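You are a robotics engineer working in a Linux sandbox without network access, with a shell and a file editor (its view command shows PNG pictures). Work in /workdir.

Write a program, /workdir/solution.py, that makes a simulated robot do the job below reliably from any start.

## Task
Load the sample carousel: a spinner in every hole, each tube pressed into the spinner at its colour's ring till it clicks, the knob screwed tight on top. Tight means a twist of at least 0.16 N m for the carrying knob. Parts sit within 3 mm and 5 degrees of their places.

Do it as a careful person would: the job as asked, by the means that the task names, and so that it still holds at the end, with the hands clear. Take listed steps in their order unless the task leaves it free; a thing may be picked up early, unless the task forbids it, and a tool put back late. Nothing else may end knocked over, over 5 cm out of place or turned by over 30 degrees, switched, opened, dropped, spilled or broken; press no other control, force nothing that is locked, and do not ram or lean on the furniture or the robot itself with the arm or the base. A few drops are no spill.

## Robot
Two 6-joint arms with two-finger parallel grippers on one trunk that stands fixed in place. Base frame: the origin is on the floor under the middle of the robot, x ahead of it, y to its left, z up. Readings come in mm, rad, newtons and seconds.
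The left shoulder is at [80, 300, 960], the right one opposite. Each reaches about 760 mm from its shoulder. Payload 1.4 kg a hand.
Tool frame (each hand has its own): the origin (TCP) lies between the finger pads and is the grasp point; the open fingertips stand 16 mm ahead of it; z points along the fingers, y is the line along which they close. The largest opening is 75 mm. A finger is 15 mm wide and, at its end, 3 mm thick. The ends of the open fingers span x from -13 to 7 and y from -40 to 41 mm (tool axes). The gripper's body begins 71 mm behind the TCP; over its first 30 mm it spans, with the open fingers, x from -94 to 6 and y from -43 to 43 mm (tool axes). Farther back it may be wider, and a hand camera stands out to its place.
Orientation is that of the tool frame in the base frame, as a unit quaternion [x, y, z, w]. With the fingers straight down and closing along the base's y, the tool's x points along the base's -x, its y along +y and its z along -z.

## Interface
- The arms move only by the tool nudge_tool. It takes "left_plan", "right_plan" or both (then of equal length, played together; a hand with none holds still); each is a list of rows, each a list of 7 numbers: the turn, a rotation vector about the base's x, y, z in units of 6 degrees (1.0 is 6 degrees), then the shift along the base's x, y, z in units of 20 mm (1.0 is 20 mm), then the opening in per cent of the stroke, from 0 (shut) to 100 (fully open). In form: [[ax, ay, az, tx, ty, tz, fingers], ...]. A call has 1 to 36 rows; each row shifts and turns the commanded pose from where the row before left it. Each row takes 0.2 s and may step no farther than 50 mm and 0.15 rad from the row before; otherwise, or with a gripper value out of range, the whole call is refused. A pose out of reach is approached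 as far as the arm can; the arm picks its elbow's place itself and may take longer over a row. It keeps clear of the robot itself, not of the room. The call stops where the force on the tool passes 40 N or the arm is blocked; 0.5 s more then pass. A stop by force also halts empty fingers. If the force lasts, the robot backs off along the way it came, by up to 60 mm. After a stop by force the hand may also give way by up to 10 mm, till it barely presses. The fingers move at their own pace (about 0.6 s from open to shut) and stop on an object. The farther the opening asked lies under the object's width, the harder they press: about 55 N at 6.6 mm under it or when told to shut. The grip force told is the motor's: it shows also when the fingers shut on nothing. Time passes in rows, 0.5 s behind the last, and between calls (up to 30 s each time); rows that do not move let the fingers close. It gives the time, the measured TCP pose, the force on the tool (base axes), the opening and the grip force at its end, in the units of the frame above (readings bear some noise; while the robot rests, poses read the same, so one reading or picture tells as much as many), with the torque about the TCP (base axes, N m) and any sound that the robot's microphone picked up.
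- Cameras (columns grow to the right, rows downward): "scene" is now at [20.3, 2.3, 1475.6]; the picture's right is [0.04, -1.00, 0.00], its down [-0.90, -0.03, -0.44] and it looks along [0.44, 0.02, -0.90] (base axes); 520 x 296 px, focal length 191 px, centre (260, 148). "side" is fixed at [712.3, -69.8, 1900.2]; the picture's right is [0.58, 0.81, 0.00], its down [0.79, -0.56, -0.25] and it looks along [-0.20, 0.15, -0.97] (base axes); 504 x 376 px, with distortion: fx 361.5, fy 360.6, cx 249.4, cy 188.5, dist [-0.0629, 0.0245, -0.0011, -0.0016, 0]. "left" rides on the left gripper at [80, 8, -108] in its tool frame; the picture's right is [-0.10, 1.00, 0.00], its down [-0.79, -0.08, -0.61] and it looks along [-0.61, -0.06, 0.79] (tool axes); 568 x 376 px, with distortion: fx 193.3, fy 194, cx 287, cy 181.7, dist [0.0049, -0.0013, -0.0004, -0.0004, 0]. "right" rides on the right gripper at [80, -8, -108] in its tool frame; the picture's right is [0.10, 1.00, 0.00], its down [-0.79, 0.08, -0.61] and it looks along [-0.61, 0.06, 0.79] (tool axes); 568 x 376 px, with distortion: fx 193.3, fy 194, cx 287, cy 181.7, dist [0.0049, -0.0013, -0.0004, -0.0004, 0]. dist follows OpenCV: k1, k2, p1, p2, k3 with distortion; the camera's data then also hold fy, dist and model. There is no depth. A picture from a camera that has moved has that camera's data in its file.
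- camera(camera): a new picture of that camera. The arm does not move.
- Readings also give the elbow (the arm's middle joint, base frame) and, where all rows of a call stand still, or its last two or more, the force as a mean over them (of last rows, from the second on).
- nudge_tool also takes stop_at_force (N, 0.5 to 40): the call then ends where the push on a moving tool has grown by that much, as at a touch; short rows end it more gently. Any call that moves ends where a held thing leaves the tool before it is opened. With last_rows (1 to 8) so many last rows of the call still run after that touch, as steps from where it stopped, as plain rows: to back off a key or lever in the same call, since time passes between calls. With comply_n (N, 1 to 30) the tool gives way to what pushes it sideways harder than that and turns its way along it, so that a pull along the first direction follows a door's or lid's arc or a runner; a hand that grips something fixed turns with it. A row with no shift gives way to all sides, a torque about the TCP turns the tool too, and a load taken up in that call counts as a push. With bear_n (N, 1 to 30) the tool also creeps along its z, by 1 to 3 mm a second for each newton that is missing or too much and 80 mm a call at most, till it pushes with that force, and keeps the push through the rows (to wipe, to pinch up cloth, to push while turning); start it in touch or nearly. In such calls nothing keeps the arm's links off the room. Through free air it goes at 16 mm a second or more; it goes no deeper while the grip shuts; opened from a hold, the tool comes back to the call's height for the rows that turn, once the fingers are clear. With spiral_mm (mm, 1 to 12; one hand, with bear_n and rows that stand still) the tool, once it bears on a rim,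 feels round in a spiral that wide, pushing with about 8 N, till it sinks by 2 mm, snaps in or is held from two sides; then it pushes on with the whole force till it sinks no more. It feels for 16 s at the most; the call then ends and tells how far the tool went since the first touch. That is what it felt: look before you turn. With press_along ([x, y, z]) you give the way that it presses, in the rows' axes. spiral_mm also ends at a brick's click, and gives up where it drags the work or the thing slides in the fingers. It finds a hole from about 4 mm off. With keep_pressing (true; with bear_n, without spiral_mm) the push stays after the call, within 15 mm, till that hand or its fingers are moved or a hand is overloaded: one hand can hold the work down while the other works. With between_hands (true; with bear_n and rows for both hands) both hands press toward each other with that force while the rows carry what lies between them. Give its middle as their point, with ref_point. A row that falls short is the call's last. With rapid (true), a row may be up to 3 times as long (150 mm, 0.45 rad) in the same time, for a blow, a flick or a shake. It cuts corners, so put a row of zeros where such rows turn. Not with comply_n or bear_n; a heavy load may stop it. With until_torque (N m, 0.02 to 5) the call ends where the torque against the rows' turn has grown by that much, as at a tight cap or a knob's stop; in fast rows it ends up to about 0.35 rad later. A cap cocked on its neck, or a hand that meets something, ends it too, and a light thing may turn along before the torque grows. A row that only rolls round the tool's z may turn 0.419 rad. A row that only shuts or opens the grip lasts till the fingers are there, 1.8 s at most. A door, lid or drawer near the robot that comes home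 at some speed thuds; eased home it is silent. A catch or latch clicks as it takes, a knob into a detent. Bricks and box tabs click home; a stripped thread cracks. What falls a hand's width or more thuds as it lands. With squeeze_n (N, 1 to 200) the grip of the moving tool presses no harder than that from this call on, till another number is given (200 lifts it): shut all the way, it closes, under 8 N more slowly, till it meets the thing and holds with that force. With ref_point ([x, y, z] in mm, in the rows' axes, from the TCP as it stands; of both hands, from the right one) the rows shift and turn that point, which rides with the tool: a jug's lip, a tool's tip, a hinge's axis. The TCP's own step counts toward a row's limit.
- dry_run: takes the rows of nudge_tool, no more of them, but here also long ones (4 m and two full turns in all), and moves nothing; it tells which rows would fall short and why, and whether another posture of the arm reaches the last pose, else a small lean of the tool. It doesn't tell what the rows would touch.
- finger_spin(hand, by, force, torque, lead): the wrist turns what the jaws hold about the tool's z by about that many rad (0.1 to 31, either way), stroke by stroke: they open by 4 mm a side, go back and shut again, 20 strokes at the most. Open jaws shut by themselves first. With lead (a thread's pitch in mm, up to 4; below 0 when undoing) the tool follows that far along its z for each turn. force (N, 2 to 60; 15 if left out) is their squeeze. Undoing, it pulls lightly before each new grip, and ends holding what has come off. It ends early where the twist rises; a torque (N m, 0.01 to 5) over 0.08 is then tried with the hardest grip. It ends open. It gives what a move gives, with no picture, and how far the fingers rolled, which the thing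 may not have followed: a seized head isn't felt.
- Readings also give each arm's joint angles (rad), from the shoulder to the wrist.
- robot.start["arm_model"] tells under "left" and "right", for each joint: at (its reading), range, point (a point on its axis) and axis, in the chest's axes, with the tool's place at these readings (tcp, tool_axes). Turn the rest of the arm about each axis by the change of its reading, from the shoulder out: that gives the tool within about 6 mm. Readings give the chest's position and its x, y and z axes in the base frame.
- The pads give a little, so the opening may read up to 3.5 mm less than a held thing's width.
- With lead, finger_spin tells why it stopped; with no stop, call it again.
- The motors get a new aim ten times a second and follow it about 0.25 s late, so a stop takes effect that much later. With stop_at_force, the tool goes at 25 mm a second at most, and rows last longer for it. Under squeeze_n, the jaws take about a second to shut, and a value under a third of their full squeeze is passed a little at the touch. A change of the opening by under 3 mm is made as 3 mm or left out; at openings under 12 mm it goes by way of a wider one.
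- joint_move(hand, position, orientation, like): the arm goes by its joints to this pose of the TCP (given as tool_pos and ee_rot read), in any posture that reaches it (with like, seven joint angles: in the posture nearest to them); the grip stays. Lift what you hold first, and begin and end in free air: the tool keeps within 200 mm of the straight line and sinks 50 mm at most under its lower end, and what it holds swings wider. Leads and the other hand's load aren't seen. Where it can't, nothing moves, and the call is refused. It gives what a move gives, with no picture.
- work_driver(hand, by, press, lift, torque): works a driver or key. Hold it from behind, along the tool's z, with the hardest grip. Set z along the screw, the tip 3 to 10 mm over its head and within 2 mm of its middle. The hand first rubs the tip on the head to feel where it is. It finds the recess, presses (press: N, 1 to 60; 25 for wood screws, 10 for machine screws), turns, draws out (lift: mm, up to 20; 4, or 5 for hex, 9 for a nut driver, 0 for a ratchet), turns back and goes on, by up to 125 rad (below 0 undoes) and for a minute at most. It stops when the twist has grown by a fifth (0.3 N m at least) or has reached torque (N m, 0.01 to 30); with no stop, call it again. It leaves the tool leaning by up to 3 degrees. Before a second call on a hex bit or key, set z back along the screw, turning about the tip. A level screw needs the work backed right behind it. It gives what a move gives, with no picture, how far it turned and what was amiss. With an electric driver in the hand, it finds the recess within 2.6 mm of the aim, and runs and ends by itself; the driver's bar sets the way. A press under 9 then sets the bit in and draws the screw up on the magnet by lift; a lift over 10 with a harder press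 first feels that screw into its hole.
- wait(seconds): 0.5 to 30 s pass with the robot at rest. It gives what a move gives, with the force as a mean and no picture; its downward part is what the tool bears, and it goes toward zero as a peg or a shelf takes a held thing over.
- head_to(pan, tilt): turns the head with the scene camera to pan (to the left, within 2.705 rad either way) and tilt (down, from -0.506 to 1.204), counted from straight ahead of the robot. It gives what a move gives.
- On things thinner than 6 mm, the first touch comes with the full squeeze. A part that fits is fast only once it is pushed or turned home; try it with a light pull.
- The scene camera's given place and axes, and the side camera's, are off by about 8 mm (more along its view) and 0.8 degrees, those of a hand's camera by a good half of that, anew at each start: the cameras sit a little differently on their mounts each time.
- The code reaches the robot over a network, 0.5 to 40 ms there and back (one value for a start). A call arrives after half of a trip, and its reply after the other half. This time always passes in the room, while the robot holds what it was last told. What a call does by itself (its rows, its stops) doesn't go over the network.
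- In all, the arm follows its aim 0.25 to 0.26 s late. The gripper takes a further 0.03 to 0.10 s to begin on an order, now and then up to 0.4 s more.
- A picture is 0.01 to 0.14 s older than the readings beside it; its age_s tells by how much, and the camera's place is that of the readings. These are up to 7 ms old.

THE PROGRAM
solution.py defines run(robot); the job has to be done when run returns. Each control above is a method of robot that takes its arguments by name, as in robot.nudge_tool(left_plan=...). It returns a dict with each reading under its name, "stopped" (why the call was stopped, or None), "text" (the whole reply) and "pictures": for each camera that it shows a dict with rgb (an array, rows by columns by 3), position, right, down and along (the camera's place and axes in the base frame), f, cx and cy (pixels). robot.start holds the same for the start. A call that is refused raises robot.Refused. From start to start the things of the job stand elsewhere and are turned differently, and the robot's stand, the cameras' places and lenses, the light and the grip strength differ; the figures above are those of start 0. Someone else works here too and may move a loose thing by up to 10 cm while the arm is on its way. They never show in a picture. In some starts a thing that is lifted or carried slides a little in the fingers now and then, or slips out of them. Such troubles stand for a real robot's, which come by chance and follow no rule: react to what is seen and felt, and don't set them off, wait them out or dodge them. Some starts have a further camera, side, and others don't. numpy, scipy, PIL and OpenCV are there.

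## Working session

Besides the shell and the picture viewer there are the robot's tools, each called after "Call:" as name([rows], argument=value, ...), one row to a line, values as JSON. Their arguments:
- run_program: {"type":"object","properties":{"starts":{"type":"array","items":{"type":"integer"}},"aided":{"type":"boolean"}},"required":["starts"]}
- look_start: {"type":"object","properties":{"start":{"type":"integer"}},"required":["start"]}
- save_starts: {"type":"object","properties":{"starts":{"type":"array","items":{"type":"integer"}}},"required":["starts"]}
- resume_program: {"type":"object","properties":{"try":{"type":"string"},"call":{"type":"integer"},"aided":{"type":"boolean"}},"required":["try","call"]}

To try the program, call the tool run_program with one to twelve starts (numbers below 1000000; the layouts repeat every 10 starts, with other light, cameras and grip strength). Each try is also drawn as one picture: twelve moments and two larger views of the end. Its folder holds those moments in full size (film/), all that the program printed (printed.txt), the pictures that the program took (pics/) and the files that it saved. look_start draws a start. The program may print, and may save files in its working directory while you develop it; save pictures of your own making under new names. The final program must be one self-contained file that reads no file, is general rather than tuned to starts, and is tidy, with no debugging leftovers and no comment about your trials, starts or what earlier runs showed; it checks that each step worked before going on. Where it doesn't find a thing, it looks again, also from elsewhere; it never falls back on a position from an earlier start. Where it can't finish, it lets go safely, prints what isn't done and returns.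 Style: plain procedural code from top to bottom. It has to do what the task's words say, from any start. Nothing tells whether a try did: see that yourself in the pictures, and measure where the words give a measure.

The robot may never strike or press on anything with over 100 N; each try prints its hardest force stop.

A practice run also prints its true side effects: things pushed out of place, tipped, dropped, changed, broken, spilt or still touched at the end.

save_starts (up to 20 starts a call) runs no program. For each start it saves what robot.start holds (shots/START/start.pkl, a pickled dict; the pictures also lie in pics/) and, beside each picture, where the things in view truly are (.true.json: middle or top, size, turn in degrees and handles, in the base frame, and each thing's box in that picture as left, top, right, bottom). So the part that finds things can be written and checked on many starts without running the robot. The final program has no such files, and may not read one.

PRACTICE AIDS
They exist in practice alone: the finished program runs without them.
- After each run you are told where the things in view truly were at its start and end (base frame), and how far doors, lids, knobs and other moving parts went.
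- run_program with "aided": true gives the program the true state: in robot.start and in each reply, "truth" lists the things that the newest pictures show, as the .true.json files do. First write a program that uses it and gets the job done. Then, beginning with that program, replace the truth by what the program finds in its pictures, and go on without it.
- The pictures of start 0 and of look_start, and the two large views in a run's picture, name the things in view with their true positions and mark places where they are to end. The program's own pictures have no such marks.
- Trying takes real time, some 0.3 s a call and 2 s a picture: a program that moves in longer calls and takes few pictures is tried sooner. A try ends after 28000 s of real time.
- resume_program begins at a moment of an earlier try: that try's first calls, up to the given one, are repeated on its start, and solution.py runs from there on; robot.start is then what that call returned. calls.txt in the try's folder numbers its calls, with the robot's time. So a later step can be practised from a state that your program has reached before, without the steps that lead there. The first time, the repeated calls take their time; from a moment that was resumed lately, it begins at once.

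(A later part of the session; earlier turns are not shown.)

```bash
cd /workdir && cat src/p3_vision.py
```

```text
# ---------------------------------------------------------------- cameras

def lens_of(picture):
    return SimpleNamespace(
        at=np.array(picture["position"], float),
        axes=nearest_rotation([picture[k] for k in ("right", "down", "along")]).T,
        focal=np.array([picture["f"], picture.get("fy", picture["f"])], float),
        centre=np.array([picture["cx"], picture["cy"]], float),
        dist=np.array(picture.get("dist", np.zeros(5)), float),
        size=np.array(picture["rgb"].shape[1::-1]))


def hand_lens(s, hand, picture, known=None):
    """A hand's camera where it truly is, with its twist per unit of each unknown."""
    arm, lens = s.arms[hand], lens_of(picture)
    x = lambda key: s.x[s.index[hand, key]]
    tcp, rot, twist = pose(s, hand, known)
    seat = rot @ arm.eye_axes
    lens.at = tcp + rot @ arm.eye + seat @ x("mount shift")
    lens.axes = seat @ turn(x("mount turn"))
    lens.focal *= 1 + x("zoom")
    lens.twist = twist.copy()
    lens.twist[:, s.index[hand, "mount shift"]] = shifts(seat.T)
    lens.twist[:, s.index[hand, "mount turn"]] = spins(seat.T, lens.at)
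    return lens


def project(lens, points):
    c = (points - lens.at) @ lens.axes
    depth = np.maximum(c[..., 2], 1.0)
    x, y = c[..., 0] / depth, c[..., 1] / depth
    k1, k2, p1, p2 = lens.dist[:4]
    x, y = np.clip(x, -2.5, 2.5), np.clip(y, -2.5, 2.5)
    r = x * x + y * y
    grow = 1 + k1 * r + k2 * r * r
    bent = np.stack([x * grow + 2 * p1 * x * y + p2 * (r + 2 * x * x),
                     y * grow + p1 * (r + 2 * y * y) + 2 * p2 * x * y], -1)
    return np.where(c[..., 2:] > 1, bent * lens.focal + lens.centre, -999.0)


def in_picture(lens, pixels, margin=3):
    return ((pixels >= margin) & (pixels <= lens.size - 1 - margin)).all(-1)


def sample(image, pixels):
    """The image at a 2-D array of pixel positions."""
    return cv2.remap(image, pixels.astype(np.float32), None, cv2.INTER_LINEAR,
                     borderMode=cv2.BORDER_REPLICATE)


# ---------------------------------------------------------------- drawing the estimate

def box_corners(low, high):
    return np.array([(x, y, z) for x in (low[0], high[0]) for y in (low[1], high[1])
                     for z in (low[2], high[2])], float)


def faces_of(corners):
    return np.unique(ConvexHull(corners).equations.round(4), axis=0)


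FINGER_FACES = faces_of(FINGER) - [0, 0, 0, 1.0]
PALM_FACES = [faces_of(box_corners((-94, -45, -90), (7, 45, -55))),
              faces_of(box_corners((-76, -31, -250), (-12, 31, -90)))]


def moved_faces(faces, origin, rot):
    normals = faces[:, :3] @ rot.T
    return np.column_stack([normals, faces[:, 3] - normals @ origin])


def draw_scene(s, known, names=None, hands=HANDS):
    """Bodies (by default all that have been found) and arms as cylinders and convex solids in the base frame."""
    rows, owners, solids = [], [], []
    for name in sorted(bodies(s)) if names is None else names:
        origin, rot, _ = pose(s, name, known)
        shape = np.array(CYLINDERS[kind_of(name)])
        rows.append(np.column_stack([origin + shape[:, :3] @ rot.T, np.tile(rot[:, 2], (len(shape), 1)),
                                     shape[:, 3] - shape[:, 2], shape[:, 4:]]))
        owners += [name] * len(shape)
        if name in BLOCKS:
            length, width, height, side, top = BLOCKS[name]
            faces = np.column_stack([np.vstack([np.eye(3), -np.eye(3)]),
                                     [-length, -width, -height, -length, -width, 0]])
            solids.append((moved_faces(faces, origin, rot), side, top))
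    for hand in hands:
        origin, rot, _ = pose(s, hand, known)
        for sign in (1, -1):
            pad = origin + rot[:, 1] * sign * s.arms[hand].opening / 2
            solids.append((moved_faces(FINGER_FACES, pad, rot * [1, sign, 1]), GRIPPER, GRIPPER))
        solids += [(moved_faces(faces, origin, rot), GRIPPER, GRIPPER) for faces in PALM_FACES]
        nodes = arm_nodes(*true_tool(s, hand)[:4])
        for a, b, (radius, colour) in zip(nodes, nodes[1:], ARM_LINKS):
            rows.append([*a, *unit(b - a), length_of(b - a), radius, *colour, *colour, 0])
            owners.append(hand)
    rows = np.vstack(rows) if rows else np.zeros((0, 15))
    return SimpleNamespace(foot=rows[:, :3], axis=rows[:, 3:6], length=rows[:, 6], radius=rows[:, 7],
                           side=rows[:, 8:11], top=rows[:, 11:14], trust=rows[:, 14],
                           owners=np.array(owners), solids=solids)


def cast(scene, eye, targets):
    """Distance to, and colour of, the first thing on each ray from the eye toward a target."""
    rays = unit(targets - eye)
    depth = np.full(len(rays), np.inf)
    colour = np.where(rays[:, 2:] < -0.2, BENCH, WALL).astype(float)
    with np.errstate(divide="ignore", invalid="ignore"):
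        if len(scene.foot):
            middle = scene.foot + scene.axis * scene.length[:, None] / 2 - eye
            bound = (middle ** 2).sum(1) - scene.radius ** 2 - scene.length ** 2 / 4
            ray, k = np.nonzero(rays @ middle.T >= np.sqrt(np.maximum(bound, 0)) - 1e9 * (bound < 0))
            off = eye - scene.foot
            height = (off * scene.axis).sum(1)
            across = off - height[:, None] * scene.axis
            along = (rays[ray] * scene.axis[k]).sum(1)
            a, b = 1 - along ** 2, (rays[ray] * across[k]).sum(1)
            root = np.sqrt(b * b - a * ((across ** 2).sum(1) - scene.radius ** 2)[k])
            low, high = -height[k] / along, (scene.length - height)[k] / along
            wall, cap = (-b - root) / a, np.minimum(low, high)
            enter = np.maximum(wall, cap)
            hit = np.nonzero((enter > 0) & (enter <= np.minimum((root - b) / a, np.maximum(low, high))))[0]
            hit = hit[np.argsort(-enter[hit])]
            depth[ray[hit]] = enter[hit]
            side = scene.side[k[hit]]
            end = np.where(along[hit, None] < 0, scene.top[k[hit]], 0.7 * side)
            colour[ray[hit]] = np.where((cap > wall)[hit, None], end, side)
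        for faces, side, top in scene.solids:
            slope = rays @ faces[:, :3].T
            reach = -(faces[:, :3] @ eye + faces[:, 3]) / slope
            entries = np.where(slope < 0, reach, -np.inf)
            enter = entries.max(1)
            hit = (enter > 0) & (enter < np.where(slope > 0, reach, np.inf).min(1)) & (enter < depth)
            depth[hit] = enter[hit]
            colour[hit] = np.where(faces[entries[hit].argmax(1), 2:3] > 0.9, top, side)
    return depth, colour


def line_points(lens, a, b, spacing):
    count = int(np.linalg.norm(b - a) * lens.focal[0] / np.linalg.norm((a + b) / 2 - lens.at) / spacing)
    count = min(max(count, 2), 40)
    return a + (b - a) * ((np.arange(count) + 0.5) / count)[:, None], np.tile(unit(b - a), (count, 1))


def outline(s, scene, lens, names, known, spacing=2.5):
    """Points on the bodies' visible edges, each with the colour step expected across it.

    Between a pale thing and the wall or a white tube, the light decides which side is the brighter.
    """
    pieces = []
    for k in np.nonzero(np.isin(scene.owners, names) & (scene.trust > 0))[0]:
        foot, axis, length, radius = scene.foot[k], scene.axis[k], scene.length[k], scene.radius[k]
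        off = lens.at - foot
        toward = off - (off @ axis) * axis
        distance = np.linalg.norm(toward)
        toward, beside = toward / distance, np.cross(axis, toward / distance)
        count = int(np.clip(2 * np.pi * radius * lens.focal[0] / np.linalg.norm(off) / spacing, 8, 120))
        angle = (np.arange(count)[:, None] + 0.5) * 2 * np.pi / count
        ring = foot + radius * (np.cos(angle) * toward + np.sin(angle) * beside)
        tangents = np.cos(angle) * beside - np.sin(angle) * toward
        lines = [(ring + length * axis, tangents)]
        if length > 1:
            lines.append((ring, tangents))
            near = min(radius / distance, 1)
            for sign in (1, -1):
                a = foot + radius * (near * toward + sign * np.sqrt(1 - near ** 2) * beside)
                lines.append(line_points(lens, a, a + length * axis, spacing))
        pieces += [(*line, scene.owners[k], scene.trust[k]) for line in lines]
    for name in set(names) & set(BLOCKS):
        origin, rot, _ = pose(s, name, known)
        length, width, height = BLOCKS[name][:3]
        corners = origin + box_corners((-length, -width, 0), (length, width, height)) @ rot.T
        pieces += [(*line_points(lens, corners[a], corners[b], 1.5 * spacing), name, 1.0)
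                   for a, b in ((0, 1), (2, 3), (4, 5), (6, 7), (1, 3), (5, 7), (1, 5), (3, 7))]
    if not pieces:
        return None
    points, tangents = (np.vstack([piece[k] for piece in pieces]) for k in (0, 1))
    owners, trust = (np.concatenate([[piece[k]] * len(piece[0]) for piece in pieces]) for k in (2, 3))
    keep = in_picture(lens, project(lens, points))
    points, tangents, owners, trust = points[keep], tangents[keep], owners[keep], trust[keep]
    distance = np.linalg.norm(points - lens.at, axis=1)
    across = unit(np.cross(points - lens.at, tangents))
    pixel = across * (distance / lens.focal[0])[:, None]
    steps = np.array([-1.2, -0.1, 0, 0.1, 1.2])[:, None, None]
    depth, colour = cast(scene, lens.at, (points + steps * pixel).reshape(-1, 3))
    depth, colour = depth.reshape(5, -1), colour.reshape(5, -1, 3)
    contrast = colour[3] - colour[1]
    size = np.linalg.norm(contrast, axis=1)
    veiled = ((colour == GRIPPER).all(2) & (depth < distance)).any(0)
    sides = colour[[1, 3]]
    either = (sides > 115).all((0, 2)) & ((sides == WALL).all(2).any(0) | (owners == "white tube"))
    keep = ((depth[2] > distance - 0.7) & ~veiled & (size > np.where(either, 1, 25))
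            & (((colour[4] - colour[0]) * contrast).sum(1) > 0.5 * size ** 2))
    contrast[either] = 25
    return SimpleNamespace(points=points[keep], across=across[keep], tangents=tangents[keep], either=either[keep],
                           contrast=contrast[keep], owners=owners[keep], trust=trust[keep])


def finger_outline(s, hand, lens, known):
    origin, rot, _ = pose(s, hand, known)
    points, tangents, across = [], [], []
    for sign in (1, -1):
        frame = rot * [1, sign, 1]
        pad = origin + frame[:, 1] * s.arms[hand].opening / 2
        for a, b, out in FINGER_OUTLINE:
            p, t = line_points(lens, pad + frame @ a, pad + frame @ b, 2.0)
            side = unit(np.cross(p - lens.at, t))
            points.append(p)
            tangents.append(t)
            across.append(side * np.sign(side @ frame @ out)[:, None])
    points = np.vstack(points)
    return SimpleNamespace(points=points, across=np.vstack(across), tangents=np.vstack(tangents),
                           contrast=np.full(points.shape, 55.0), owners=np.array([hand] * len(points)),
                           trust=np.ones(len(points)), either=np.zeros(len(points), bool))


def joined(*groups):
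    groups = [vars(g) for g in groups if g is not None and len(g.points)]
    if groups:
        return SimpleNamespace(**{key: np.concatenate([g[key] for g in groups]) for key in groups[0]})


# ---------------------------------------------------------------- fitting edges

def linearise(lens, edges):
    """Add each edge point's pixel, its normal there, and its shift per unit twist and zoom."""
    p = edges.points
    edges.pixels = project(lens, p)
    slope = np.stack([project(lens, p + 0.01 * e) - edges.pixels for e in np.eye(3)], -1) / 0.01
    along = unit(np.einsum("nij,nj->ni", slope, edges.tangents))
    normal = np.column_stack([-along[:, 1], along[:, 0]])
    edges.normals = normal * np.sign(np.einsum("ni,nij,nj->n", normal, slope, edges.across))[:, None]
    pull = np.einsum("ni,nij->nj", edges.normals, slope)
    edges.rows = np.column_stack([np.cross(p, pull), pull,
                                  ((edges.pixels - lens.centre) * edges.normals).sum(1)])


def best_shift(image, edges, chosen, reach):
    """The shift of the picture, within reach pixels, that lays the chosen edges on it best."""
    chosen = chosen[::max(1, len(chosen) // 150)]
    stride = 1 if reach < 8 else 1.5
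    steps = np.arange(-reach, reach + 0.1, stride)
    grid = np.stack(np.meshgrid(steps, steps), -1).reshape(-1, 2)
    at, normals = edges.pixels[chosen] + grid[:, None], edges.normals[chosen]
    contrast = edges.contrast[chosen]
    step = ((sample(image, at + 1.2 * normals) - sample(image, at - 1.2 * normals)) * contrast).sum(2)
    step = np.where(edges.either[chosen], np.abs(step), step)
    score = np.clip(step / (contrast ** 2).sum(1), -0.2, 0.5).mean(1)
    return grid[np.argmax(score * (1 - 0.15 * (grid ** 2).sum(1) / reach ** 2))]


def find_edges(image, edges, guess, reach):
    """How far along its normal each edge truly lies, and how clearly it shows (0 to 1)."""
    steps = np.arange(-reach - 0.75, reach + 0.76, 0.5)
    at = edges.pixels[:, None] + (guess[:, None] + steps)[..., None] * edges.normals[:, None]
    profile = np.einsum("nkc,nc->nk", sample(image, at), unit(edges.contrast))
    slope, steps = (profile[:, 3:] - profile[:, :-3]) / 1.5, steps[:-3] + 0.75
    slope[edges.either] = np.abs(slope[edges.either])
    best = np.argmax(slope * (1 - 0.4 * (steps / reach) ** 2), 1)
    row, k = np.arange(len(best)), np.clip(best, 1, len(steps) - 2)
    before, peak, after = slope[row, k - 1], slope[row, k], slope[row, k + 1]
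    fine = np.clip((before - after) / np.minimum(before - 2 * peak + after, -1e-6), -2, 2) / 4
    clear = (k == best) & (peak > 3) & (peak > 0.06 * np.linalg.norm(edges.contrast, axis=1))
    return guess + steps[k] + fine, clear * np.minimum(peak / 20, 1)


EDGE_NOISE = 1.0


def body_maps(s, hand, lens, names, known):
    """For each body, its twist against the camera, and the zoom, per unit of each unknown."""
    zoom = np.zeros(len(s.x))
    zoom[s.index[hand, "zoom"]] = 1
    return {name: np.vstack([pose(s, name, known)[2] - lens.twist, zoom]) for name in names}


def solve_edges(s, mean, firmness, maps, edges, offsets, weights, scales):
    """Move the estimate so that the edges meet their measured offsets, ignoring strays."""
    groups = {name: np.nonzero(edges.owners == name)[0] for name in maps}
    rest, step = offsets - edges.guess, np.zeros(len(s.x))
    for scale in scales:
        weight = weights / (1 + (rest / scale) ** 2) ** 2 / EDGE_NOISE ** 2
        information, pull = firmness.copy(), firmness @ (mean - s.x)
        for name, i in groups.items():
            weighted = edges.rows[i].T * weight[i]
            information += maps[name].T @ (weighted @ edges.rows[i]) @ maps[name]
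            pull += maps[name].T @ (weighted @ offsets[i])
        step = np.linalg.solve(information, pull)
        for name, i in groups.items():
            rest[i] = offsets[i] - edges.rows[i] @ (maps[name] @ step)
    s.x = s.x + step
    return information, rest


def fit_picture(s, hand, picture, names, reaches=(3, 3, 2, 1.5), offset=0):
    """Refine the estimate by one hand picture, from an offset on, seeking edges within each reach in turn.

    Returns, for each body, the share of its expected edges that were found, and their number.
    """
    image = cv2.GaussianBlur(picture["rgb"].astype(np.float32), (0, 0), 0.6)
    mean, firmness = s.x.copy(), np.linalg.inv(s.cov)
    information, cov, result, s.x = firmness, s.cov, {}, s.x + offset
    for stage, reach in enumerate(reaches):
        known = {}
        lens = hand_lens(s, hand, picture, known)
        edges = joined(outline(s, draw_scene(s, known), lens, names, known),
                       finger_outline(s, hand, lens, known) if hand in names else None)
        if edges is None:
            break
        linearise(lens, edges)
        maps = body_maps(s, hand, lens, sorted(set(edges.owners)), known)
        edges.guess = np.zeros(len(edges.points))
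        if stage < 2:
            doubt = np.zeros(len(edges.points))
            for name, m in maps.items():
                rows = edges.rows[edges.owners == name]
                doubt[edges.owners == name] = np.sqrt(((rows @ (m @ cov @ m.T)) * rows).sum(1))
            groups = {name: root_of(s, name) if stage == 0 else name for name in maps}
            groups = np.array([groups[name] for name in edges.owners])
            for group in set(groups):
                i = np.nonzero(groups == group)[0]
                wide = min(3.5 * np.percentile(doubt[i], 80), 24)
                if wide > 2.5 and len(i) >= 12:
                    edges.guess[i] = edges.normals[i] @ best_shift(image, edges, i, np.ceil(wide))
        offsets, clear = find_edges(image, edges, edges.guess, reach)
        information, rest = solve_edges(s, mean, firmness, maps, edges, offsets, clear * edges.trust,
                                        reach * np.array([1, 0.6, 0.45]))
        cov = np.linalg.inv(information)
        matched = (clear > 0) & (np.abs(rest) < 0.8)
        expected = {name: matched[(edges.owners == name) & (matched | ~edges.either)] for name in maps}
        result = {name: (found.mean(), len(found)) for name, found in expected.items() if len(found)}
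    s.cov = (cov + cov.T) / 2
    s.shown = (edges, rest, matched) if result else None  #DEV
    return result


def band_evidence(strip, step):
    """How much each place in a strip looks like the middle of a band as wide as the glass (0 to 1)."""
    channels = np.stack([strip.mean(2) / 2.5, (strip[..., 1] + strip[..., 2]) / 2 - strip[..., 0]], -1)
    middle, beside = (cv2.blur(channels, (int(width / step) | 1, 5)) for width in (2 * GLASS_RADIUS, 3))
    left, right = (middle - np.roll(beside, sign * round((GLASS_RADIUS + 1.5) / step), 1) for sign in (1, -1))
    above, below = np.maximum(np.minimum(left, right), 0), np.maximum(np.minimum(-left, -right), 0)
    clutter = cv2.dilate(np.maximum(length_of(left), length_of(right)), np.ones((1, int(6 / step) | 1)))
    teal = above[..., 1]
    return np.hypot(above[..., 0] + below[..., 0], teal) / (clutter + 1.5) * np.minimum(0.6 + teal / 6, 1)


def fit_glass(s, hand, picture, name):
    """Refine the estimate by a tube's glass, a faint teal band; tells how many mm of it were seen.

    Too short a stretch is not used, as it may be a shadow or an edge behind the tube.
    """
    known, step, reach = {}, 0.25, 20
    lens = hand_lens(s, hand, picture, known)
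    origin, rot, _ = pose(s, name, known)
    points = origin + np.outer(np.arange(136) + 2, rot[:, 2])
    across = unit(np.cross(points - lens.at, rot[:, 2]))
    offsets = np.arange(-reach - 8, reach + 8.1, step)
    pixels = project(lens, points[:, None] + offsets[:, None] * across[:, None])
    visible = (in_picture(lens, pixels[:, len(offsets) // 2], 6)
               & (cast(draw_scene(s, known), lens.at, points)[0] > length_of(points - lens.at) - 4))
    if visible.sum() < 25:
        return 0
    evidence = band_evidence(sample(picture["rgb"].astype(np.float32), pixels), step) * visible[:, None]
    edges = SimpleNamespace(points=points[4::8], across=across[4::8], tangents=np.tile(rot[:, 2], (17, 1)),
                            owners=np.array([name] * 17), guess=np.zeros(17))
    linearise(lens, edges)
    scale = (np.diff(pixels[4::8], axis=1)[:, len(offsets) // 2] * edges.normals).sum(1) / step
    maps = body_maps(s, hand, lens, [name], known)
    ends = np.nonzero(visible[4::8])[0][[0, -1]]
    moves = edges.rows[ends] @ maps[name] / scale[ends, None]
    lines = np.column_stack(combinations(*[np.arange(-reach, reach + 0.1, 0.5)] * 2))
    surprise = (lines @ np.linalg.inv(moves @ s.cov @ moves.T + 0.1 * np.eye(2)) * lines).sum(1)
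    share = np.clip((np.arange(17) - ends[0]) / (ends[1] - ends[0]), 0, 1)
    columns = np.round((lines[:, :1] + np.diff(lines) * share - offsets[0]) / step).astype(int)
    evidence = evidence.reshape(17, 8, -1).mean(1)
    best = columns[np.argmax(evidence[np.arange(17), columns].sum(1) - 0.5 * np.log1p(surprise / 2))]
    window = best[:, None] + np.arange(-5, 6)
    near = evidence[np.arange(17)[:, None], window]
    weights = np.maximum(near - 0.6 * near.max(1, keepdims=True), 0) + 1e-9
    found = (weights * offsets[window]).sum(1) / weights.sum(1) * scale
    clear = near.max(1) * (near.max(1) > 0.12)
    edges.guess = offsets[best] * scale
    before = s.x
    information, rest = solve_edges(s, before, np.linalg.inv(s.cov), maps, edges, found, 16 * clear,
                                    [1.5, 0.8, 0.6, 0.6])
    seen = 8 * int(((clear > 0) & (np.abs(rest) < 0.6)).sum())
    s.glass = evidence, offsets, found / scale, clear, rest  #DEV
    if clear.sum() < 1.2 or seen < 48:
        s.x = before
        return 0
    s.cov = np.linalg.inv(information)
    return seen
```

```bash
cd /workdir && cat src/p4_motion.py src/p5_search.py
```

```text
# ---------------------------------------------------------------- keeping clear

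class Setback(Exception):
    """A step did not work as planned."""


def hand_balls(s, hand, opening, loaded):
    """Balls in the tool frame that fill a hand and, if loaded, the part that it holds."""
    finger = FINGER_BALLS + [0, opening / 2, 0, 0]
    balls = [finger, finger * [1, -1, 1, 1], BODY_BALLS,
             [CAMERA_BALL * [1, np.sign(s.arms[hand].eye[1]), 1, 1]]]
    tcp, rot = true_tool(s, hand)[:2]
    for name in carried_by(s, hand) if loaded else []:
        origin, axes, _ = pose(s, name)
        for low, high, radius in CYLINDERS_FOR_CLEARANCE[kind_of(name)]:
            for height in np.arange(low + min(radius, 5), high, 12):
                balls.append([[*(origin + height * axes[:, 2] - tcp) @ rot, radius]])
    return np.vstack(balls)


def arm_balls(s, hand, q, balls):
    """The centres and radii of the balls that fill a whole arm, at each row of joint angles."""
    tcp, rot, axes, points, _ = true_tool(s, hand, np.atleast_2d(q))
    start, end = arm_nodes(tcp, rot, axes, points)[:, ARM_BALLS[:, :2].T.astype(int)].swapaxes(0, 1)
    centres = [tcp[:, None] + balls[:, :3] @ rot.swapaxes(1, 2), start + ARM_BALLS[:, 2:3] * (end - start)]
    return np.concatenate(centres, 1), np.concatenate([balls[:, 3], ARM_BALLS[:, 3]])


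def arm_gap(s, hand, q, postures=None):
    """The room to spare between the arms at each row of joint angles, up to 40; links need more of it than hands.

    The other arm counts where it is, or else in each of the given postures.
    """
    sides = []
    for which, angles in ((hand, q), (other(hand), s.arms[other(hand)].q if postures is None else postures)):
        centres, radii = arm_balls(s, which, np.array(angles), hand_balls(s, which, s.arms[which].opening, True))
        radii[-len(ARM_BALLS):] += 6
        sides += [centres.reshape(-1, 3), np.tile(radii + 14, len(centres))]
    gaps = (cdist(sides[0], sides[2]) - sides[3]).min(1) - sides[1]
    return np.minimum(gaps.reshape(len(np.atleast_2d(q)), -1).min(1), 40)


def trunk_of(s, hand):
    """The robot's own body, as padded cylinders and boxes."""
    return SimpleNamespace(
        cylinders=[[0, 0, 700, *UP, 850, 55, 0], [*s.arms[hand].points[0] + [10, 0, -50], *UP, 100, 25, 35]],
        boxes=[(np.array([62.0, 0.0, 832.0]), np.eye(3), np.array([122.0, 428.0, 35.0]))], walls=[])


def obstacles(s, hand, ignore=()):
    """What an arm has to keep clear of besides the other arm: its trunk, the bench, and what stands there."""
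    known, things = {}, trunk_of(s, hand)
    things.walls += [[*UP, -pose(s, "bench")[0][2]], *s.walls]
    for name in sorted(bodies(s) - set(ignore)):
        origin, rot, _ = pose(s, name, known)
        if name in BLOCKS:
            half = np.array(BLOCKS[name][:3]) * [1, 1, 0.5]
            if name == "tube rack" and not s.parts.keys() & TUBES:
                half += [10, 10, 75]
            things.boxes.append((origin + half * UP, rot, half))
        elif root_of(s, name) not in HANDS:
            things.cylinders += [[*origin + low * rot[:, 2], *rot[:, 2], high - low, radius, 0]
                                 for low, high, radius in CYLINDERS_FOR_CLEARANCE[kind_of(name)]]
    return things


def outside(excess):
    """The signed distance to a solid, from how far a point lies beyond it along each of its axes."""
    return (np.sqrt(sum(np.maximum(e, 0) ** 2 for e in excess))
            + np.minimum(np.max(excess, axis=0), 0))


def clearance(s, hand, q, balls, things):
    """The least gap between the arm and the obstacles at each row of joint angles, up to 40."""
    centres, radii = arm_balls(s, hand, q, balls)
    gaps = np.full(centres.shape[:2], 40.0)
    for *normal, offset in things.walls:
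        gaps = np.minimum(gaps, centres @ normal + offset - radii)
    for middle, rot, half in things.boxes:
        excess = np.abs((centres - middle) @ rot) - half
        gaps = np.minimum(gaps, outside(np.moveaxis(excess, 2, 0)) - radii)
    low, high = centres.min((0, 1)) - 90, centres.max((0, 1)) + 90
    centres = centres.astype(np.float32)
    for row in np.array(things.cylinders, np.float32):
        axis, (length, radius, pad) = row[3:6], row[6:]
        middle, extent = row[:3] + axis * length / 2, np.abs(axis) * length / 2 + radius + pad
        if (middle + extent > low).all() and (middle - extent < high).all():
            off = centres - middle
            along = off @ axis
            across = np.sqrt(np.maximum(np.einsum("nki,nki->nk", off, off) - along ** 2, 0))
            gaps = np.minimum(gaps, outside([across - radius, np.abs(along) - length / 2]) - pad - radii)
    return gaps.min(1)


def effort(a, b):
    """About how far the hand and the arm travel between two postures, in mm."""
    return length_of((b - a) * [550, 500, 400, 240, 200, 130])


def between(a, b, step):
    return np.linspace(a, b, int(effort(a, b) / step) + 2)[1:]


def route(s, hand, goal):
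    """Postures that lead to the goal through free air, by a raised or drawn-in way if need be, or None."""
    arm, things = s.arms[hand], obstacles(s, hand)
    balls = hand_balls(s, hand, max(arm.opening, arm.order), True)
    ends = np.array([arm.q, goal])
    gaps = lambda q: np.column_stack([clearance(s, hand, q, balls, things), arm_gap(s, hand, q)])
    end_gaps = gaps(ends)
    if end_gaps[1].min() < -3:
        note("goal blocked", hand, end_gaps[1])  #DEV
        return None
    tcps, rots = true_tool(s, hand, ends)[:2]
    rise, back, tilt = combinations([0, 30, 60, 100, 150, 220], [0, 50, 120, 200], [0, 0.3])
    stops = []
    for end, tcp, rot in zip(ends, tcps, rots):
        outward = unit((tcp - arm.points[0]) * [1, 1, 0])
        q = joints_for(s, hand, tcp + np.outer(rise, UP) - np.outer(back, outward),
                       turn(np.outer(tilt, np.cross(outward, UP))) @ rot)[1:]
        q = q[room_of(arm, q) > 0.05]
        stops.append([end, *q[gaps(q).min(1) > 15]] if len(q) else [end])
    ways = sorted(([ends[0], a, b, goal] for a in stops[0] for b in stops[1]),
                  key=lambda way: sum(effort(a, b) for a, b in zip(way, way[1:])))
    shortfalls = {}

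    def shortfall(a, b):
        key = a.tobytes() + b.tobytes()
        if key not in shortfalls:
            q = between(a, b, 14)
            away = length_of(true_tool(s, hand, q)[0][:, None] - tcps)
            needed = np.minimum((end_gaps - 2 + 0.25 * np.maximum(away - 15, 0)[..., None]).min(1), 25)
            shortfalls[key] = (needed - gaps(q)).max()
        return shortfalls[key]

    for allowed in (0, 8):
        for way in ways[:400]:
            if all(shortfall(way[k], way[k + 1]) <= allowed for k in (0, 2, 1)):
                return np.vstack([between(a, b, 36) for a, b in zip(way, way[1:]) if effort(a, b) > 0.1]
                                 or [goal[None]])
    return None


# ---------------------------------------------------------------- moving

def spaced(arm, a, b):
    """Postures that lead from a to b in steps short enough for the rows of a call."""
    tcp, rot = forward(arm, np.array([a, b]))[:2]
    count = int(max(length_of(tcp[1] - tcp[0]) / 45, length_of(turn_between(*rot)) / 0.135)) + 1
    stops = np.linspace(a, b, count + 1)
    return [b] if count == 1 else [q for pair in zip(stops, stops[1:]) for q in spaced(arm, *pair)]


def send(s, hand, aims, orders=None, **options):
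    """Play joint commands, with an opening for each, as the rows of as few calls as possible."""
    arm = s.arms[hand]
    orders = [arm.order] * len(aims) if orders is None else orders
    path, openings = [arm.aim], []
    for aim, order in zip(aims, orders):
        steps = spaced(arm, path[-1], aim)
        path += steps
        openings += [np.clip(order / OPEN * 100, 0, 100)] * len(steps)
    tcp, rot = forward(arm, np.array(path))[:2]
    rows = np.column_stack([turn_between(rot[:-1], rot[1:]) / (6 * DEG), np.diff(tcp, axis=0) / 20,
                            openings]).round(6)
    arm.aim, arm.order = path[-1], orders[-1]
    for part in np.array_split(rows, -(-len(rows) // 36)):
        try:
            reply = s.robot.nudge_tool(**{hand + "_plan": part.tolist()}, **options)
        except s.robot.Refused as refusal:
            retake_command(s, hand)
            raise Setback(f"a move of the {hand} arm was refused: {refusal}") from None
        take_readings(s, reply)
        arm.calls += 1
        if reply["stopped"] or "out of reach" in reply["text"]:
            retake_command(s, hand)
            if reply["stopped"] or "meet the other arm" in reply["text"]:
                raise Setback(f"the {hand} arm stopped: {reply['stopped'] or 'the other arm was in its way'}")
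            return


def retake_command(s, hand):
    """Set an arm's command anew, to where the arm is: stops shift it, and the rows' errors add up."""
    arm = s.arms[hand]
    arm.aim = np.clip(arm.q + lag_at(arm, arm.q).mean(0), arm.low - 0.05, arm.high - 0.02)
    tcp, rot = forward(arm, arm.aim)[:2]
    try:
        take_readings(s, s.robot.joint_move(hand=hand, position=tcp.tolist(), like=np.insert(arm.aim, 2, 0).tolist(),
                                            orientation=Rotation.from_matrix(rot).as_quat().tolist()))
        arm.calls = 0
    except s.robot.Refused as refusal:  #DEV
        note("REFUSED", refusal)  #DEV
        arm.calls = np.inf  #DEV
    except s.robot.Refused:
        arm.calls = np.inf


def lag_at(arm, q):
    """How far each joint's command has to run ahead of it, down and up its range, in a posture."""
    reach = length_of((forward(arm, q)[0] - arm.points[0])[:2])
    return arm.lag + LAG_GROWTH * (reach / 400 - 1.05) + arm.local_lag * np.exp(-(effort(arm.q, q) / 150) ** 2)


def commands_along(arm, path):
    """Commands that lead the joints along a path, each running ahead of its joint by the friction."""
    aims, lag, at, way = [], arm.aim - arm.q, arm.q, np.zeros(6, int)
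    for q in path:
        way = np.where(np.abs(q - at) > 0.04 * DEG, np.sign(q - at), way).astype(int)
        lag = np.where(way != 0, lag_at(arm, q)[(way + 1) // 2, range(6)], lag)
        at = np.where(np.abs(q - at) > 0.04 * DEG, q, at)
        aims.append(at + lag)
    return np.array(aims), way


def follow(s, hand, path, free=True, ease=0.8, learn=True):
    """Move along a path of postures, and at its end ease the commands' lead by a share.

    What the joints fall short by corrects the friction that is reckoned with nearby, and in free
    air also everywhere. A move through free air backs off if it ends in a touch.
    """
    arm, start = s.arms[hand], s.arms[hand].q
    aims, way = commands_along(arm, path)
    taken_up = start + 0.85 * (aims[0] - path[0]) + 0.15 * (arm.aim - start)
    rest = np.where(way != 0, (1 - ease) * aims[-1] + ease * (path[-1] + lag_at(arm, path[-1]).mean(0)), aims[-1])
    arm.local_lag = arm.local_lag * np.exp(-(effort(start, path[-1]) / 150) ** 2)
    send(s, hand, [taken_up, *aims, *[aims[-1]] * 3, rest])
    note("follow", hand, "n", len(path), "move", (path[-1] - start) / DEG, "miss", (arm.q - path[-1]) / DEG,  #DEV
         "mm", forward(arm, arm.q)[0] - forward(arm, path[-1])[0])  #DEV
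    miss = length_of(forward(arm, arm.q)[0] - forward(arm, path[-1])[0])
    if free and (length_of(s.now[hand + "_ft_force"]) > 14 or miss > 28):
        back = np.vstack([start, path[:effort(arm.q, path).argmin()]])[::-1]
        send(s, hand, back[:np.argmax(np.r_[effort(arm.q, back) > 50, True]) + 1])
        raise Setback(f"the {hand} hand met something")
    if learn and 0 < arm.calls < np.inf:
        side, short = ((way + 1) // 2, range(6)), np.clip(path[-1] - arm.q, -DEG, DEG) * (way != 0)
        arm.local_lag[side] = np.clip(arm.local_lag[side] + np.multiply([0.2, 0.55, 0.3, 0.3, 0.2, 0.2], short), -DEG, DEG)
        if free and arm.q[2] > 52 * DEG:
            arm.lag[side] += 0.25 * short
            arm.lag = np.clip(arm.lag, LAG - 0.6 * np.abs(LAG), LAG + 0.6 * np.abs(LAG))


def line(s, hand, tcp, rot, step):
    """The postures along a straight line from where the tool truly is to a pose."""
    here, axes = true_tool(s, hand)[:2]
    rotation = turn_between(axes, rot)
    count = int(max(length_of(tcp - here), 200 * length_of(rotation)) / step) + 1
    share = np.linspace(0, 1, count + 1)[1:, None]
    path = joints_for(s, hand, here + share * (tcp - here), turn(share * rotation) @ axes)
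    if room_of(s.arms[hand], path).min() < -0.05:
        raise Setback(f"a pose is out of the {hand} arm's reach")
    return path


def glide(s, hand, tcp, rot=None, step=12, free=True):
    follow(s, hand, line(s, hand, tcp, true_tool(s, hand)[1] if rot is None else rot, step), free)


def rise(s, hand, height):
    """Lift a hand straight up by as much of a height as its arm reaches."""
    tcp, rot = true_tool(s, hand)[:2]
    path = joints_for(s, hand, tcp + np.outer(np.linspace(0, height, int(height / 8) + 2)[1:], UP), rot)
    follow(s, hand, path[:max(np.cumprod(room_of(s.arms[hand], path) > -0.05).sum(), 1)], free=False)


def travel(s, hand, goal):
    """Go to a posture through free air."""
    arm = s.arms[hand]
    for _ in range(2):
        if arm.calls > 8:
            retake_command(s, hand)
        path = route(s, hand, goal)
        if path is None:
            raise Setback(f"no free way for the {hand} arm")
        follow(s, hand, path)
        if effort(arm.q, goal) < 45:
            return
    raise Setback(f"the {hand} arm fell short of its goal")


def set_fingers(s, hand, opening, squeeze=None):
    arm = s.arms[hand]
    options = {} if squeeze is None else {"squeeze_n": squeeze}
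    if squeeze is not None or abs(arm.order - opening) > 1 or abs(arm.opening - opening) > 3:
        send(s, hand, [arm.aim] * 4, [opening] * 4, **options)


# ---------------------------------------------------------------- searching a picture

CELL = 4.0
# The height of the plane in which a body is sought, its radius, and the turns that are tried.
SOUGHT = {"carousel": (PLATE_Z, 104, np.arange(0, 360, 9) * DEG),
          "spinner rack": (55, 112, np.arange(0, 180, 9) * DEG),
          "tube rack": (60, 106, np.arange(0, 180, 9) * DEG),
          "knob": (22, 24, [0.0])}


def put(s, name, xy, yaw, spread=(40, 40, 0.2)):
    """Say that a stand, or a part, stands on the bench."""
    if name in STANDS:
        reset(s, name, [*xy, yaw], spread)
        s.found.add(name)
    else:
        seat_part(s, name, "bench", [*xy, 0], [*spread[:2], 0.2, 0.004, 0.004])


def plane_grid(centre, half):
    steps = np.arange(-int(half / CELL), int(half / CELL) + 1) * CELL
    return centre + np.stack([*np.meshgrid(steps, steps), np.zeros((len(steps),) * 2)], -1)


def likeness(s, lens, image, name, centre, reach, yaws):
    """The places within reach of a centre that look most like a body: score, x, y and turn."""
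    height, radius, _ = SOUGHT[kind_of(name)]
    trial = copy_of(s)
    centre = np.array([*centre[:2], pose(s, "bench")[0][2] + height])
    patch, area = plane_grid(centre, radius + 24), plane_grid(centre, radius + 24 + reach)
    pixels = project(lens, area)
    blur = max(0.6 * length_of(centre - lens.at) / lens.focal[0] / CELL, 0.7)
    view = sample(image, pixels)
    view = cv2.GaussianBlur(cv2.medianBlur(view, 5) if name == "tube rack" else view, (0, 0), 0.7)
    margin = len(patch) // 2
    inside = in_picture(lens, pixels)[margin:-margin, margin:-margin]
    scores = []
    for yaw in yaws:
        put(trial, name, centre[:2], yaw)
        names = [name] if name == "tube rack" else carried_by(trial, name)
        depth, colour = cast(draw_scene(trial, {}, names, ()), lens.at, patch.reshape(-1, 3))
        drawn = cv2.GaussianBlur(colour.reshape(patch.shape).astype(np.float32), (0, 0), blur)
        mask = cv2.dilate(np.isfinite(depth).reshape(patch.shape[:2]).astype(np.float32),
                          cv2.getStructuringElement(cv2.MORPH_ELLIPSE, (9, 9)))
        scores.append(correlation(view, drawn, mask, 0.2 if name == "tube rack" else 2) * inside)
    best, which = np.max(scores, 0), np.argmax(scores, 0)
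    peaks = np.argwhere((best == cv2.dilate(best, np.ones((11, 11)))) & (best > 0))
    return sorted(((best[i, j], *area[i + margin, j + margin, :2], yaws[which[i, j]]) for i, j in peaks),
                  reverse=True)


def features(rgb, strongest=2):
    """Colours as brightness and hue, with a limit to the hue's strength."""
    grey = rgb.mean(-1, keepdims=True)
    hue = 1.2 * (rgb - grey) / (grey + 40)
    hue /= np.maximum(length_of(hue) / strongest, 1)[..., None]
    return np.concatenate([np.sqrt(grey / 255), hue], -1).astype(np.float32)


def correlation(view, drawn, mask, strongest):
    """How well a masked drawing agrees with each place in a view, in brightness and in hue."""
    def summed(values, weights):
        return cv2.matchTemplate(values, weights, cv2.TM_CCORR)

    view, drawn, mask = features(view, strongest), features(drawn, strongest), mask / mask.sum()
    mean = (drawn * mask[..., None]).sum((0, 1))
    means = np.stack([summed(view[..., c], mask) for c in range(4)], -1)
    spread = summed((view ** 2).sum(2), mask) - (means ** 2).sum(2)
    own = (mask[..., None] * (drawn - mean) ** 2).sum()
    agreed = summed(view, mask[..., None] * (drawn - mean)) / np.sqrt((np.maximum(spread, 0) + 0.05 * own) * own)
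    return agreed - length_of(means[..., 1:] - mean[1:])


def search(s, lens, picture, name, centre, reach):
    """The likeliest places of a body in a picture, best first: score, x, y and turn."""
    image, yaws = picture["rgb"].astype(np.float32), SOUGHT[kind_of(name)][2]
    places = []
    for _, x, y, yaw in likeness(s, lens, image, name, centre, reach, yaws)[:4]:
        finer = yaw + np.arange(-3, 4) * 3 * DEG if len(yaws) > 1 else yaws
        places += likeness(s, lens, image, name, [x, y], 20, finer)[:1]
    return sorted(places, reverse=True)
```

```bash
cd /workdir && cat src/p6_look.py
```

```text
# ---------------------------------------------------------------- looking

def photograph(s, camera):
    picture = s.robot.camera(camera=camera)["pictures"][camera]
    snapshot(s, camera)  #DEV
    return picture


def shown(result, names):
    """The share of the bodies' expected edges that a fit found, and how many it expected."""
    shares, counts = np.array([result.get(name, (0, 0)) for name in names], float).T
    return shares @ counts / max(counts.sum(), 1), counts.sum()


def absent(s, result, root):
    share, count = shown(result, carried_by(s, root))
    return share < 0.25 and count > 45


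def look(s, hand, names=None):
    """Refine the estimate by a hand's picture; tells for each body how much of it was seen.

    A stand, or a part on the bench, that fails to show where it should is left out, and doubted
    unless it is an empty rack.
    """
    picture, names = photograph(s, hand), sorted(bodies(s)) if names is None else names
    before = s.x.copy(), s.cov.copy()
    result = fit_picture(s, hand, picture, names)
    roots = {root: shown(result, carried_by(s, root)) for root in {root_of(s, n) for n in names} - set(HANDS)}
    missing = {root for root in roots if absent(s, result, root)}
    s.doubted |= {root for root in missing if root not in BLOCKS or carried_by(s, root) != [root]}
    s.doubted -= {root for root, (share, count) in roots.items() if share > 0.5 and count > 45}
    if missing:
        s.x, s.cov = before
        result.update(fit_picture(s, hand, picture, [name for name in names if root_of(s, name) not in missing]))
    for name in TUBES:
        if name in s.parts and s.parts[name].on in HANDS:
            result["glass"] = 1.0, fit_glass(s, hand, picture, name)
    note("look", hand, brief(result), "ROOTS", brief(roots), "MISSING %s" % missing if missing else "")  #DEV
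    return result


def expect(s, hand, name):
    """Look, and make sure that a body, or the stand that carries it, has not been moved."""
    root, result = root_of(s, name), look(s, hand)
    if absent(s, result, root):
        s.doubted.add(root)
        raise Setback(f"the {root} is not where it was")
    return result


def viewpoints(arm, target, distances, dips, earlier):
    """Postures in which an arm's camera faces a target, with costs that favour other sides than the earlier ones."""
    azimuth, distance, dip, aside, lower = combinations(
        np.arange(-180, 180, 10) * DEG, distances, dips, [-0.55, -0.3, 0, 0.3, 0.55], [-0.15, 0, 0.2])
    eye = target - distance[:, None] * (np.cos(dip)[:, None] * level(azimuth) - np.outer(np.sin(dip), UP))
    rot = tool_axes(azimuth + aside, 70 * DEG - dip + lower)
    q = inverse(arm, eye - rot @ arm.eye, rot)
    room, alike = room_of(arm, q), np.cos(np.subtract.outer(azimuth, earlier))
    cost = (3 * np.log(distance) + effort(arm.q, q) / 1500 + 0.7 * np.abs(aside) + np.abs(lower)
            + 2 * np.abs(dip - dips[0]) + 3 * np.maximum(0.4 - room, 0)
            + 4 * (alike ** 2).max(1, initial=0) + 3 * (alike > 0.98).sum(1))
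    ok = room > 0.12
    return SimpleNamespace(q=q[ok], eye=eye[ok], rot=rot[ok], azimuth=azimuth[ok], cost=cost[ok])


def clearest(s, hand, views, sights, busy, ignore):
    """Which of the views is free and shows the most of the sights at the least cost."""
    arm, order = s.arms[hand], np.argsort(views.cost)[:6000]
    balls, things = hand_balls(s, hand, OPEN, True), obstacles(s, hand)
    scene, own = draw_scene(s, {}, sorted(bodies(s) - set(ignore)), [other(hand)]), draw_scene(s, {}, [], [hand])
    tcp, axes = true_tool(s, hand)[:2]
    eye, best = tcp + axes @ arm.eye, (np.inf, None)
    for batch in np.array_split(order, len(order) // 80 + 1):
        if not len(batch) or views.cost[batch[0]] > best[0]:
            break
        batch = batch[clearance(s, hand, views.q[batch], balls, things) > 25]
        for k in batch[arm_gap(s, hand, views.q[batch], busy) > 22] if len(batch) else []:
            rays = (sights - views.eye[k]) @ views.rot[k]
            depth = np.minimum(cast(scene, views.eye[k], sights)[0], cast(own, eye, eye + rays @ axes.T)[0])
            seen = rays @ arm.eye_axes
            beyond = (np.abs(seen[:, :2]) > 0.85 * arm.half_view * seen[:, 2:]).any(1)
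            best = min(best, (views.cost[k] + 10 * np.mean(beyond | (depth < length_of(rays) - 6)), k))
    note("hidden", best[1] is not None and (best[0] - views.cost[best[1]]) / 10)  #DEV
    return best[1]


def take_view(s, hand, target, sights, distances, dips, earlier=(), busy=None, ignore=()):
    """Bring a hand's camera to where it sees the sights round a target; gives the bearing along which it looks.

    busy lists postures of the other arm that have to stay free, and ignore the bodies that may hide the sights.
    """
    arm = s.arms[hand]
    set_fingers(s, hand, OPEN)
    views = viewpoints(arm, target, distances, np.array(dips) * DEG, earlier)
    for _ in range(5):
        k = clearest(s, hand, views, sights, busy, ignore)
        if k is None:
            break
        goal = joints_for(s, hand, views.eye[k] - views.rot[k] @ arm.eye, views.rot[k])
        note("view", hand, "az", views.azimuth[k] / DEG, "dist", length_of(views.eye[k] - target), "q", goal / DEG)  #DEV
        if route(s, hand, goal) is not None:
            travel(s, hand, goal)
            return views.azimuth[k]
        views.cost += 10 * (effort(views.q[k], views.q) < 200)
    raise Setback(f"no place for the {hand} camera")


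def nearest_yaw(s, name, yaw):
    """Of the turns at which a body's shape looks as it does at yaw, the one nearest to its estimate."""
    period, known = len(SOUGHT[kind_of(name)][2]) * 9 * DEG, yaw_of(s, name) if name in STANDS else 0
    return known + (yaw - known + period / 2) % period - period / 2


def adopt(s, hand, picture, name, place):
    """Move the estimate so that a body lies where a search of a hand's picture found it."""
    height, radius, yaws = SOUGHT[kind_of(name)]
    origin, yaw = point_on(s, name), nearest_yaw(s, name, place[3])
    marks = np.repeat(level(np.arange(4) * np.pi / 2) * radius * (len(yaws) > 1) + height * UP, 2, 0)
    seen = project(hand_lens(s, hand, picture), [*place[1:3], origin[2]] + marks @ turn(yaw * UP).T)
    mean, firmness = s.x.copy(), np.linalg.inv(s.cov)
    for _ in range(3):
        known = {}
        lens = hand_lens(s, hand, picture, known)
        origin, rot, _ = pose(s, name, known)
        edges = SimpleNamespace(points=origin + marks @ rot.T, across=np.tile(lens.axes.T[:2], (4, 1)),
                                tangents=np.tile(lens.axes.T[1::-1], (4, 1)),
                                owners=np.array([name] * 8), guess=np.zeros(8))
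        linearise(lens, edges)
        offsets = ((seen - edges.pixels) * edges.normals).sum(1)
        information, _ = solve_edges(s, mean, firmness, body_maps(s, hand, lens, [name], known), edges,
                                     offsets, np.full(8, 0.1), [1e4])
    s.cov = np.linalg.inv(information)


def recognise(s, hand, picture, name):
    """Search a hand's picture for a body near its estimate, and keep the find if its edges fit.

    The fit begins from several pitches of the camera, as a single view tells that poorly.
    """
    names, lens = carried_by(s, name), hand_lens(s, hand, picture)
    pitch = unit(np.cross(lens.axes[:, 2], UP)) @ lens.twist[:3]
    for place in search(s, lens, picture, name, point_on(s, name), 140)[:3]:
        found, fits = copy_of(s), []
        adopt(found, hand, picture, name, place)
        for spreads in (0, -2.5, 2.5):
            trial, offset = copy_of(found), spreads * found.cov @ pitch / np.sqrt(pitch @ found.cov @ pitch)
            fits.append((*shown(fit_picture(trial, hand, picture, names, (6, 4, 3, 2, 1.5), offset), names), trial))
        share, count, trial = max(fits, key=lambda fit: fit[0])
        note("recognise", hand, name, np.array(place), "shares", np.array([fit[0] for fit in fits]), "of", count)  #DEV
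        if place[0] > 0.3 and share > 0.5 and count > 20:
            s.x, s.cov = trial.x, trial.cov
            return True
    return False


def top_points(s, name):
    height, radius, _ = SOUGHT[kind_of(name)]
    origin, rot, _ = pose(s, name)
    points = level(np.arange(8) * np.pi / 4) * radius * [1, 1 if name == "carousel" else 0.5, 0] + (height + 8) * UP
    if name == "tube rack":
        points = np.vstack([points, 0.7 * points * [1, 1, 0] + (RACK_FLOOR + COLLAR_TOP) * UP])
    return origin + points @ rot.T


def inspect(s, hand, name, earlier):
    """Look at a body from above, from a side not among the earlier ones; gives the picture if it is there."""
    sights = top_points(s, name)
    earlier.append(take_view(s, hand, sights.mean(0), sights, [270, 320, 380, 450, 550], [48, 38, 28, 18],
                             earlier, ignore=carried_by(s, name)))
    picture = photograph(s, hand)
    return picture if recognise(s, hand, picture, name) else None


def in_sight(s, name):
    """Whether either hand's camera shows a part where it is thought to be."""
    seen = [shown(look(s, hand), [name]) for hand in HANDS]
    note("SEATED", name, np.array(seen).ravel(), s.x[s.index[name]] / [1, 1, 1, DEG, DEG])  #DEV
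    return any(share > 0.4 and share * count > 14 for share, count in seen)


def seen_from_around(s, name):
    """Whether a part shows where it is thought to be, from where the cameras are or from two more sides."""
    earlier = []
    while not in_sight(s, name):
        if len(earlier) == 2:
            return False
        top = point_on(s, name, max(high for _, high, _ in CYLINDERS_FOR_CLEARANCE[kind_of(name)]) - 15)
        hand = nearer_hand(s, top)
        fold(s, other(hand))
        earlier.append(take_view(s, hand, top, top + np.outer([-12, 0, 12], UP), [190, 225, 270, 320, 390],
                                 [22, 14, 30, 38, 46], earlier, ignore=[name]))
    return True


def nearer_hand(s, point):
    return min(HANDS, key=lambda hand: length_of(point - s.arms[hand].points[1]))


def folded(swing):
    """The posture of an arm drawn in beside the trunk, turned outward by swing."""
    return np.array([-swing, -0.7, 2.15, 1.05, np.pi / 2, 0])


def fold(s, hand, swing=0.0, busy=()):
    """Fold an arm, turned as much farther out as the other arm needs, now and in its busy postures."""
    goals = np.array([folded(swing + more) for more in (0, 0.4, 0.8, 1.2, 1.6)])
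    gaps = arm_gap(s, hand, goals, [s.arms[other(hand)].q, *busy])
    goal = goals[np.argmax(np.minimum(gaps, 25))]
    if effort(s.arms[hand].q, goal) > 30:
        travel(s, hand, goal)


def make_room(s, hand, postures):
    """Fold the other arm away if it stands near any of these postures of a hand."""
    if arm_gap(s, hand, postures).min() < 20:
        fold(s, other(hand), busy=postures)


def go_first(s, hand, goal):
    """Travel to a posture; the other arm gives way."""
    way = np.linspace(s.arms[hand].q, goal, 5)[1:]
    make_room(s, hand, way)
    if route(s, hand, goal) is None:
        fold(s, other(hand), 0.4, way)
    travel(s, hand, goal)


def turn_head(s, point):
    off = point - s.head
    tilt = min(np.arctan2(-off[2], length_of(off[:2])), 1.2)
    take_readings(s, s.robot.head_to(pan=float(bearing(off)), tilt=float(tilt)))


# ---------------------------------------------------------------- the survey

FAIR_SCORE = {"carousel": 0.55, "spinner rack": 0.6, "tube rack": 0.52, "knob": 0.7}


def ranked(s, name, places):
    """The distinct ones among a body's places, best first; one that has just been checked in vain counts for less."""
    failed = [xy for key, xy in s.tried if key == ("sought", name)]
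    places = sorted(((score - 0.25 * sum(length_of(xy - place[:2]) < 40 for xy in failed), *place)
                     for score, *place in places), reverse=True)
    return [a for k, a in enumerate(places) if all(length_of(np.subtract(a, b)[1:3]) > 40 for b in places[:k])]


def overview(s, names):
    """Places where each of these bodies seems to be, seen by the head and then by the hands, with the arms folded."""
    found, places, unsure = {name: [] for name in names}, {}, names
    for swing in (0.0, 0.9, 1.7, -0.7):
        for hand in HANDS:
            fold(s, hand, swing)
        turn_head(s, s.middle)
        for camera in ("scene", *HANDS):
            picture = photograph(s, camera)
            lens = hand_lens(s, camera, picture) if camera in HANDS else lens_of(picture)
            for name in unsure:
                found[name] += search(s, lens, picture, name, s.middle, 500)
                places[name] = ranked(s, name, found[name])
                note("overview", camera, name, np.array(places[name][:2]).ravel())  #DEV
            unsure = [name for name in names if not places[name] or places[name][0][0] < FAIR_SCORE[kind_of(name)]]
            if not unsure:
                return places
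    return places


def confirm(s, name, places):
    """Check the places of a body with a hand's camera till it is found; gives two views of it."""
    for score, x, y, yaw in places[:3]:
        put(s, name, [x, y], nearest_yaw(s, name, yaw))
        hand, earlier, views = nearer_hand(s, point_on(s, name)), [], []
        fold(s, other(hand))
        with suppress(Setback):
            for _ in range(7 if score > 0.9 * FAIR_SCORE[kind_of(name)] else 3):
                picture = inspect(s, hand, name, earlier)
                if picture:
                    views.append((copy_of(s), hand, picture))
                if len(views) == 2:
                    return views
        s.tried.append((("sought", name), np.array([x, y])))
    raise Setback(f"the {name} was not found")


def collar_misfit(s, hand, picture, name, doubt):
    """How unlike each colour a tube's collar looks, within doubt of its estimate, and how much of it shows."""
    lens, centre = hand_lens(s, hand, picture), point_on(s, name, COLLAR_FOOT + 8)
    points = centre + np.column_stack(combinations(*[np.linspace(-doubt, doubt, 5)] * 2, [-2, 2]))
    pixels, depth = project(lens, points), cast(draw_scene(s, {}), lens.at, points)[0]
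    clear = in_picture(lens, pixels) & (depth > length_of(points - lens.at) - 20)
    shades = features(np.multiply.outer([0.5, 0.62, 0.78, 1.0], np.array(list(COLOURS.values()), float)))
    seen = features(sample(picture["rgb"].astype(np.float32), pixels[None])[0])
    return np.percentile(length_of(seen[:, None, None] - shades).min(1), 15, axis=0), clear.mean()


def rack_tube(s, name, slot):
    seat_part(s, name, "tube rack", [*SLOTS[slot], RACK_FLOOR + 30], [0.4, 0.4, 0.1, 0.016, 0.016], pivot=30, slot=slot)


def sort_tubes(s, views):
    """Tell by their collars' colours which tube stands in which slot of the rack."""
    misfit = np.zeros((8, 8))
    for view, hand, picture in views:
        for slot, name in enumerate(TUBES):
            rack_tube(view, name, slot)
        for slot, name in enumerate(TUBES):
            unlike, clear = collar_misfit(view, hand, picture, name, 6)
            misfit[slot] += clear ** 3 * unlike
    for slot, colour in zip(*linear_sum_assignment(misfit)):
        rack_tube(s, TUBES[colour], slot)
        note("slot", slot, TUBES[colour], misfit[slot, colour], np.sort(misfit[slot])[:3])  #DEV


def lift_hands(s):
    """Raise the hands over whatever may stand on the bench, and see where their fingers are."""
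    for hand, arm in s.arms.items():
        follow(s, hand, between(arm.q, arm.q - [0, 0.4, 0, 0, 0, 0], 25), free=False)
        look(s, hand, [hand])
    s.middle = 540 * level(np.array(s.now["head pan, tilt"][0])) + BENCH_Z * UP


def survey(s):
    """Find the carousel, the racks with their parts, and the knob."""
    s.parts = {name: part for name, part in s.parts.items() if name not in TUBES}
    for name, slot in zip(SPINNERS, SLOTS):
        seat_part(s, name, "spinner rack", [*slot, RACK_FLOOR + 20], [0.4, 0.4, 0.1, 0.01, 0.01], pivot=20)
    places = overview(s, STANDS + ("knob",))
    for name, found in places.items():
        if not found:
            raise Setback(f"the {name} was not found")
        put(s, name, found[0][1:3], found[0][3])
    s.middle = point_on(s, "carousel")
    back = unit(np.cross(point_on(s, "spinner rack") - point_on(s, "tube rack"), UP))
    back *= np.sign(back @ s.middle)
    s.walls = [[*-back, back @ s.middle + 150]]
    for hand in HANDS:
        look(s, hand, [hand])
    confirm(s, "carousel", places["carousel"])
    hand, earlier = other(nearer_hand(s, s.middle)), []
    fold(s, other(hand))
    any(inspect(s, hand, "carousel", earlier) for _ in range(3))
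    sort_tubes(s, confirm(s, "tube rack", places["tube rack"]))
    look(s, nearer_hand(s, point_on(s, "tube rack")))
    for name in ("spinner rack", "knob"):
        confirm(s, name, places[name])
```

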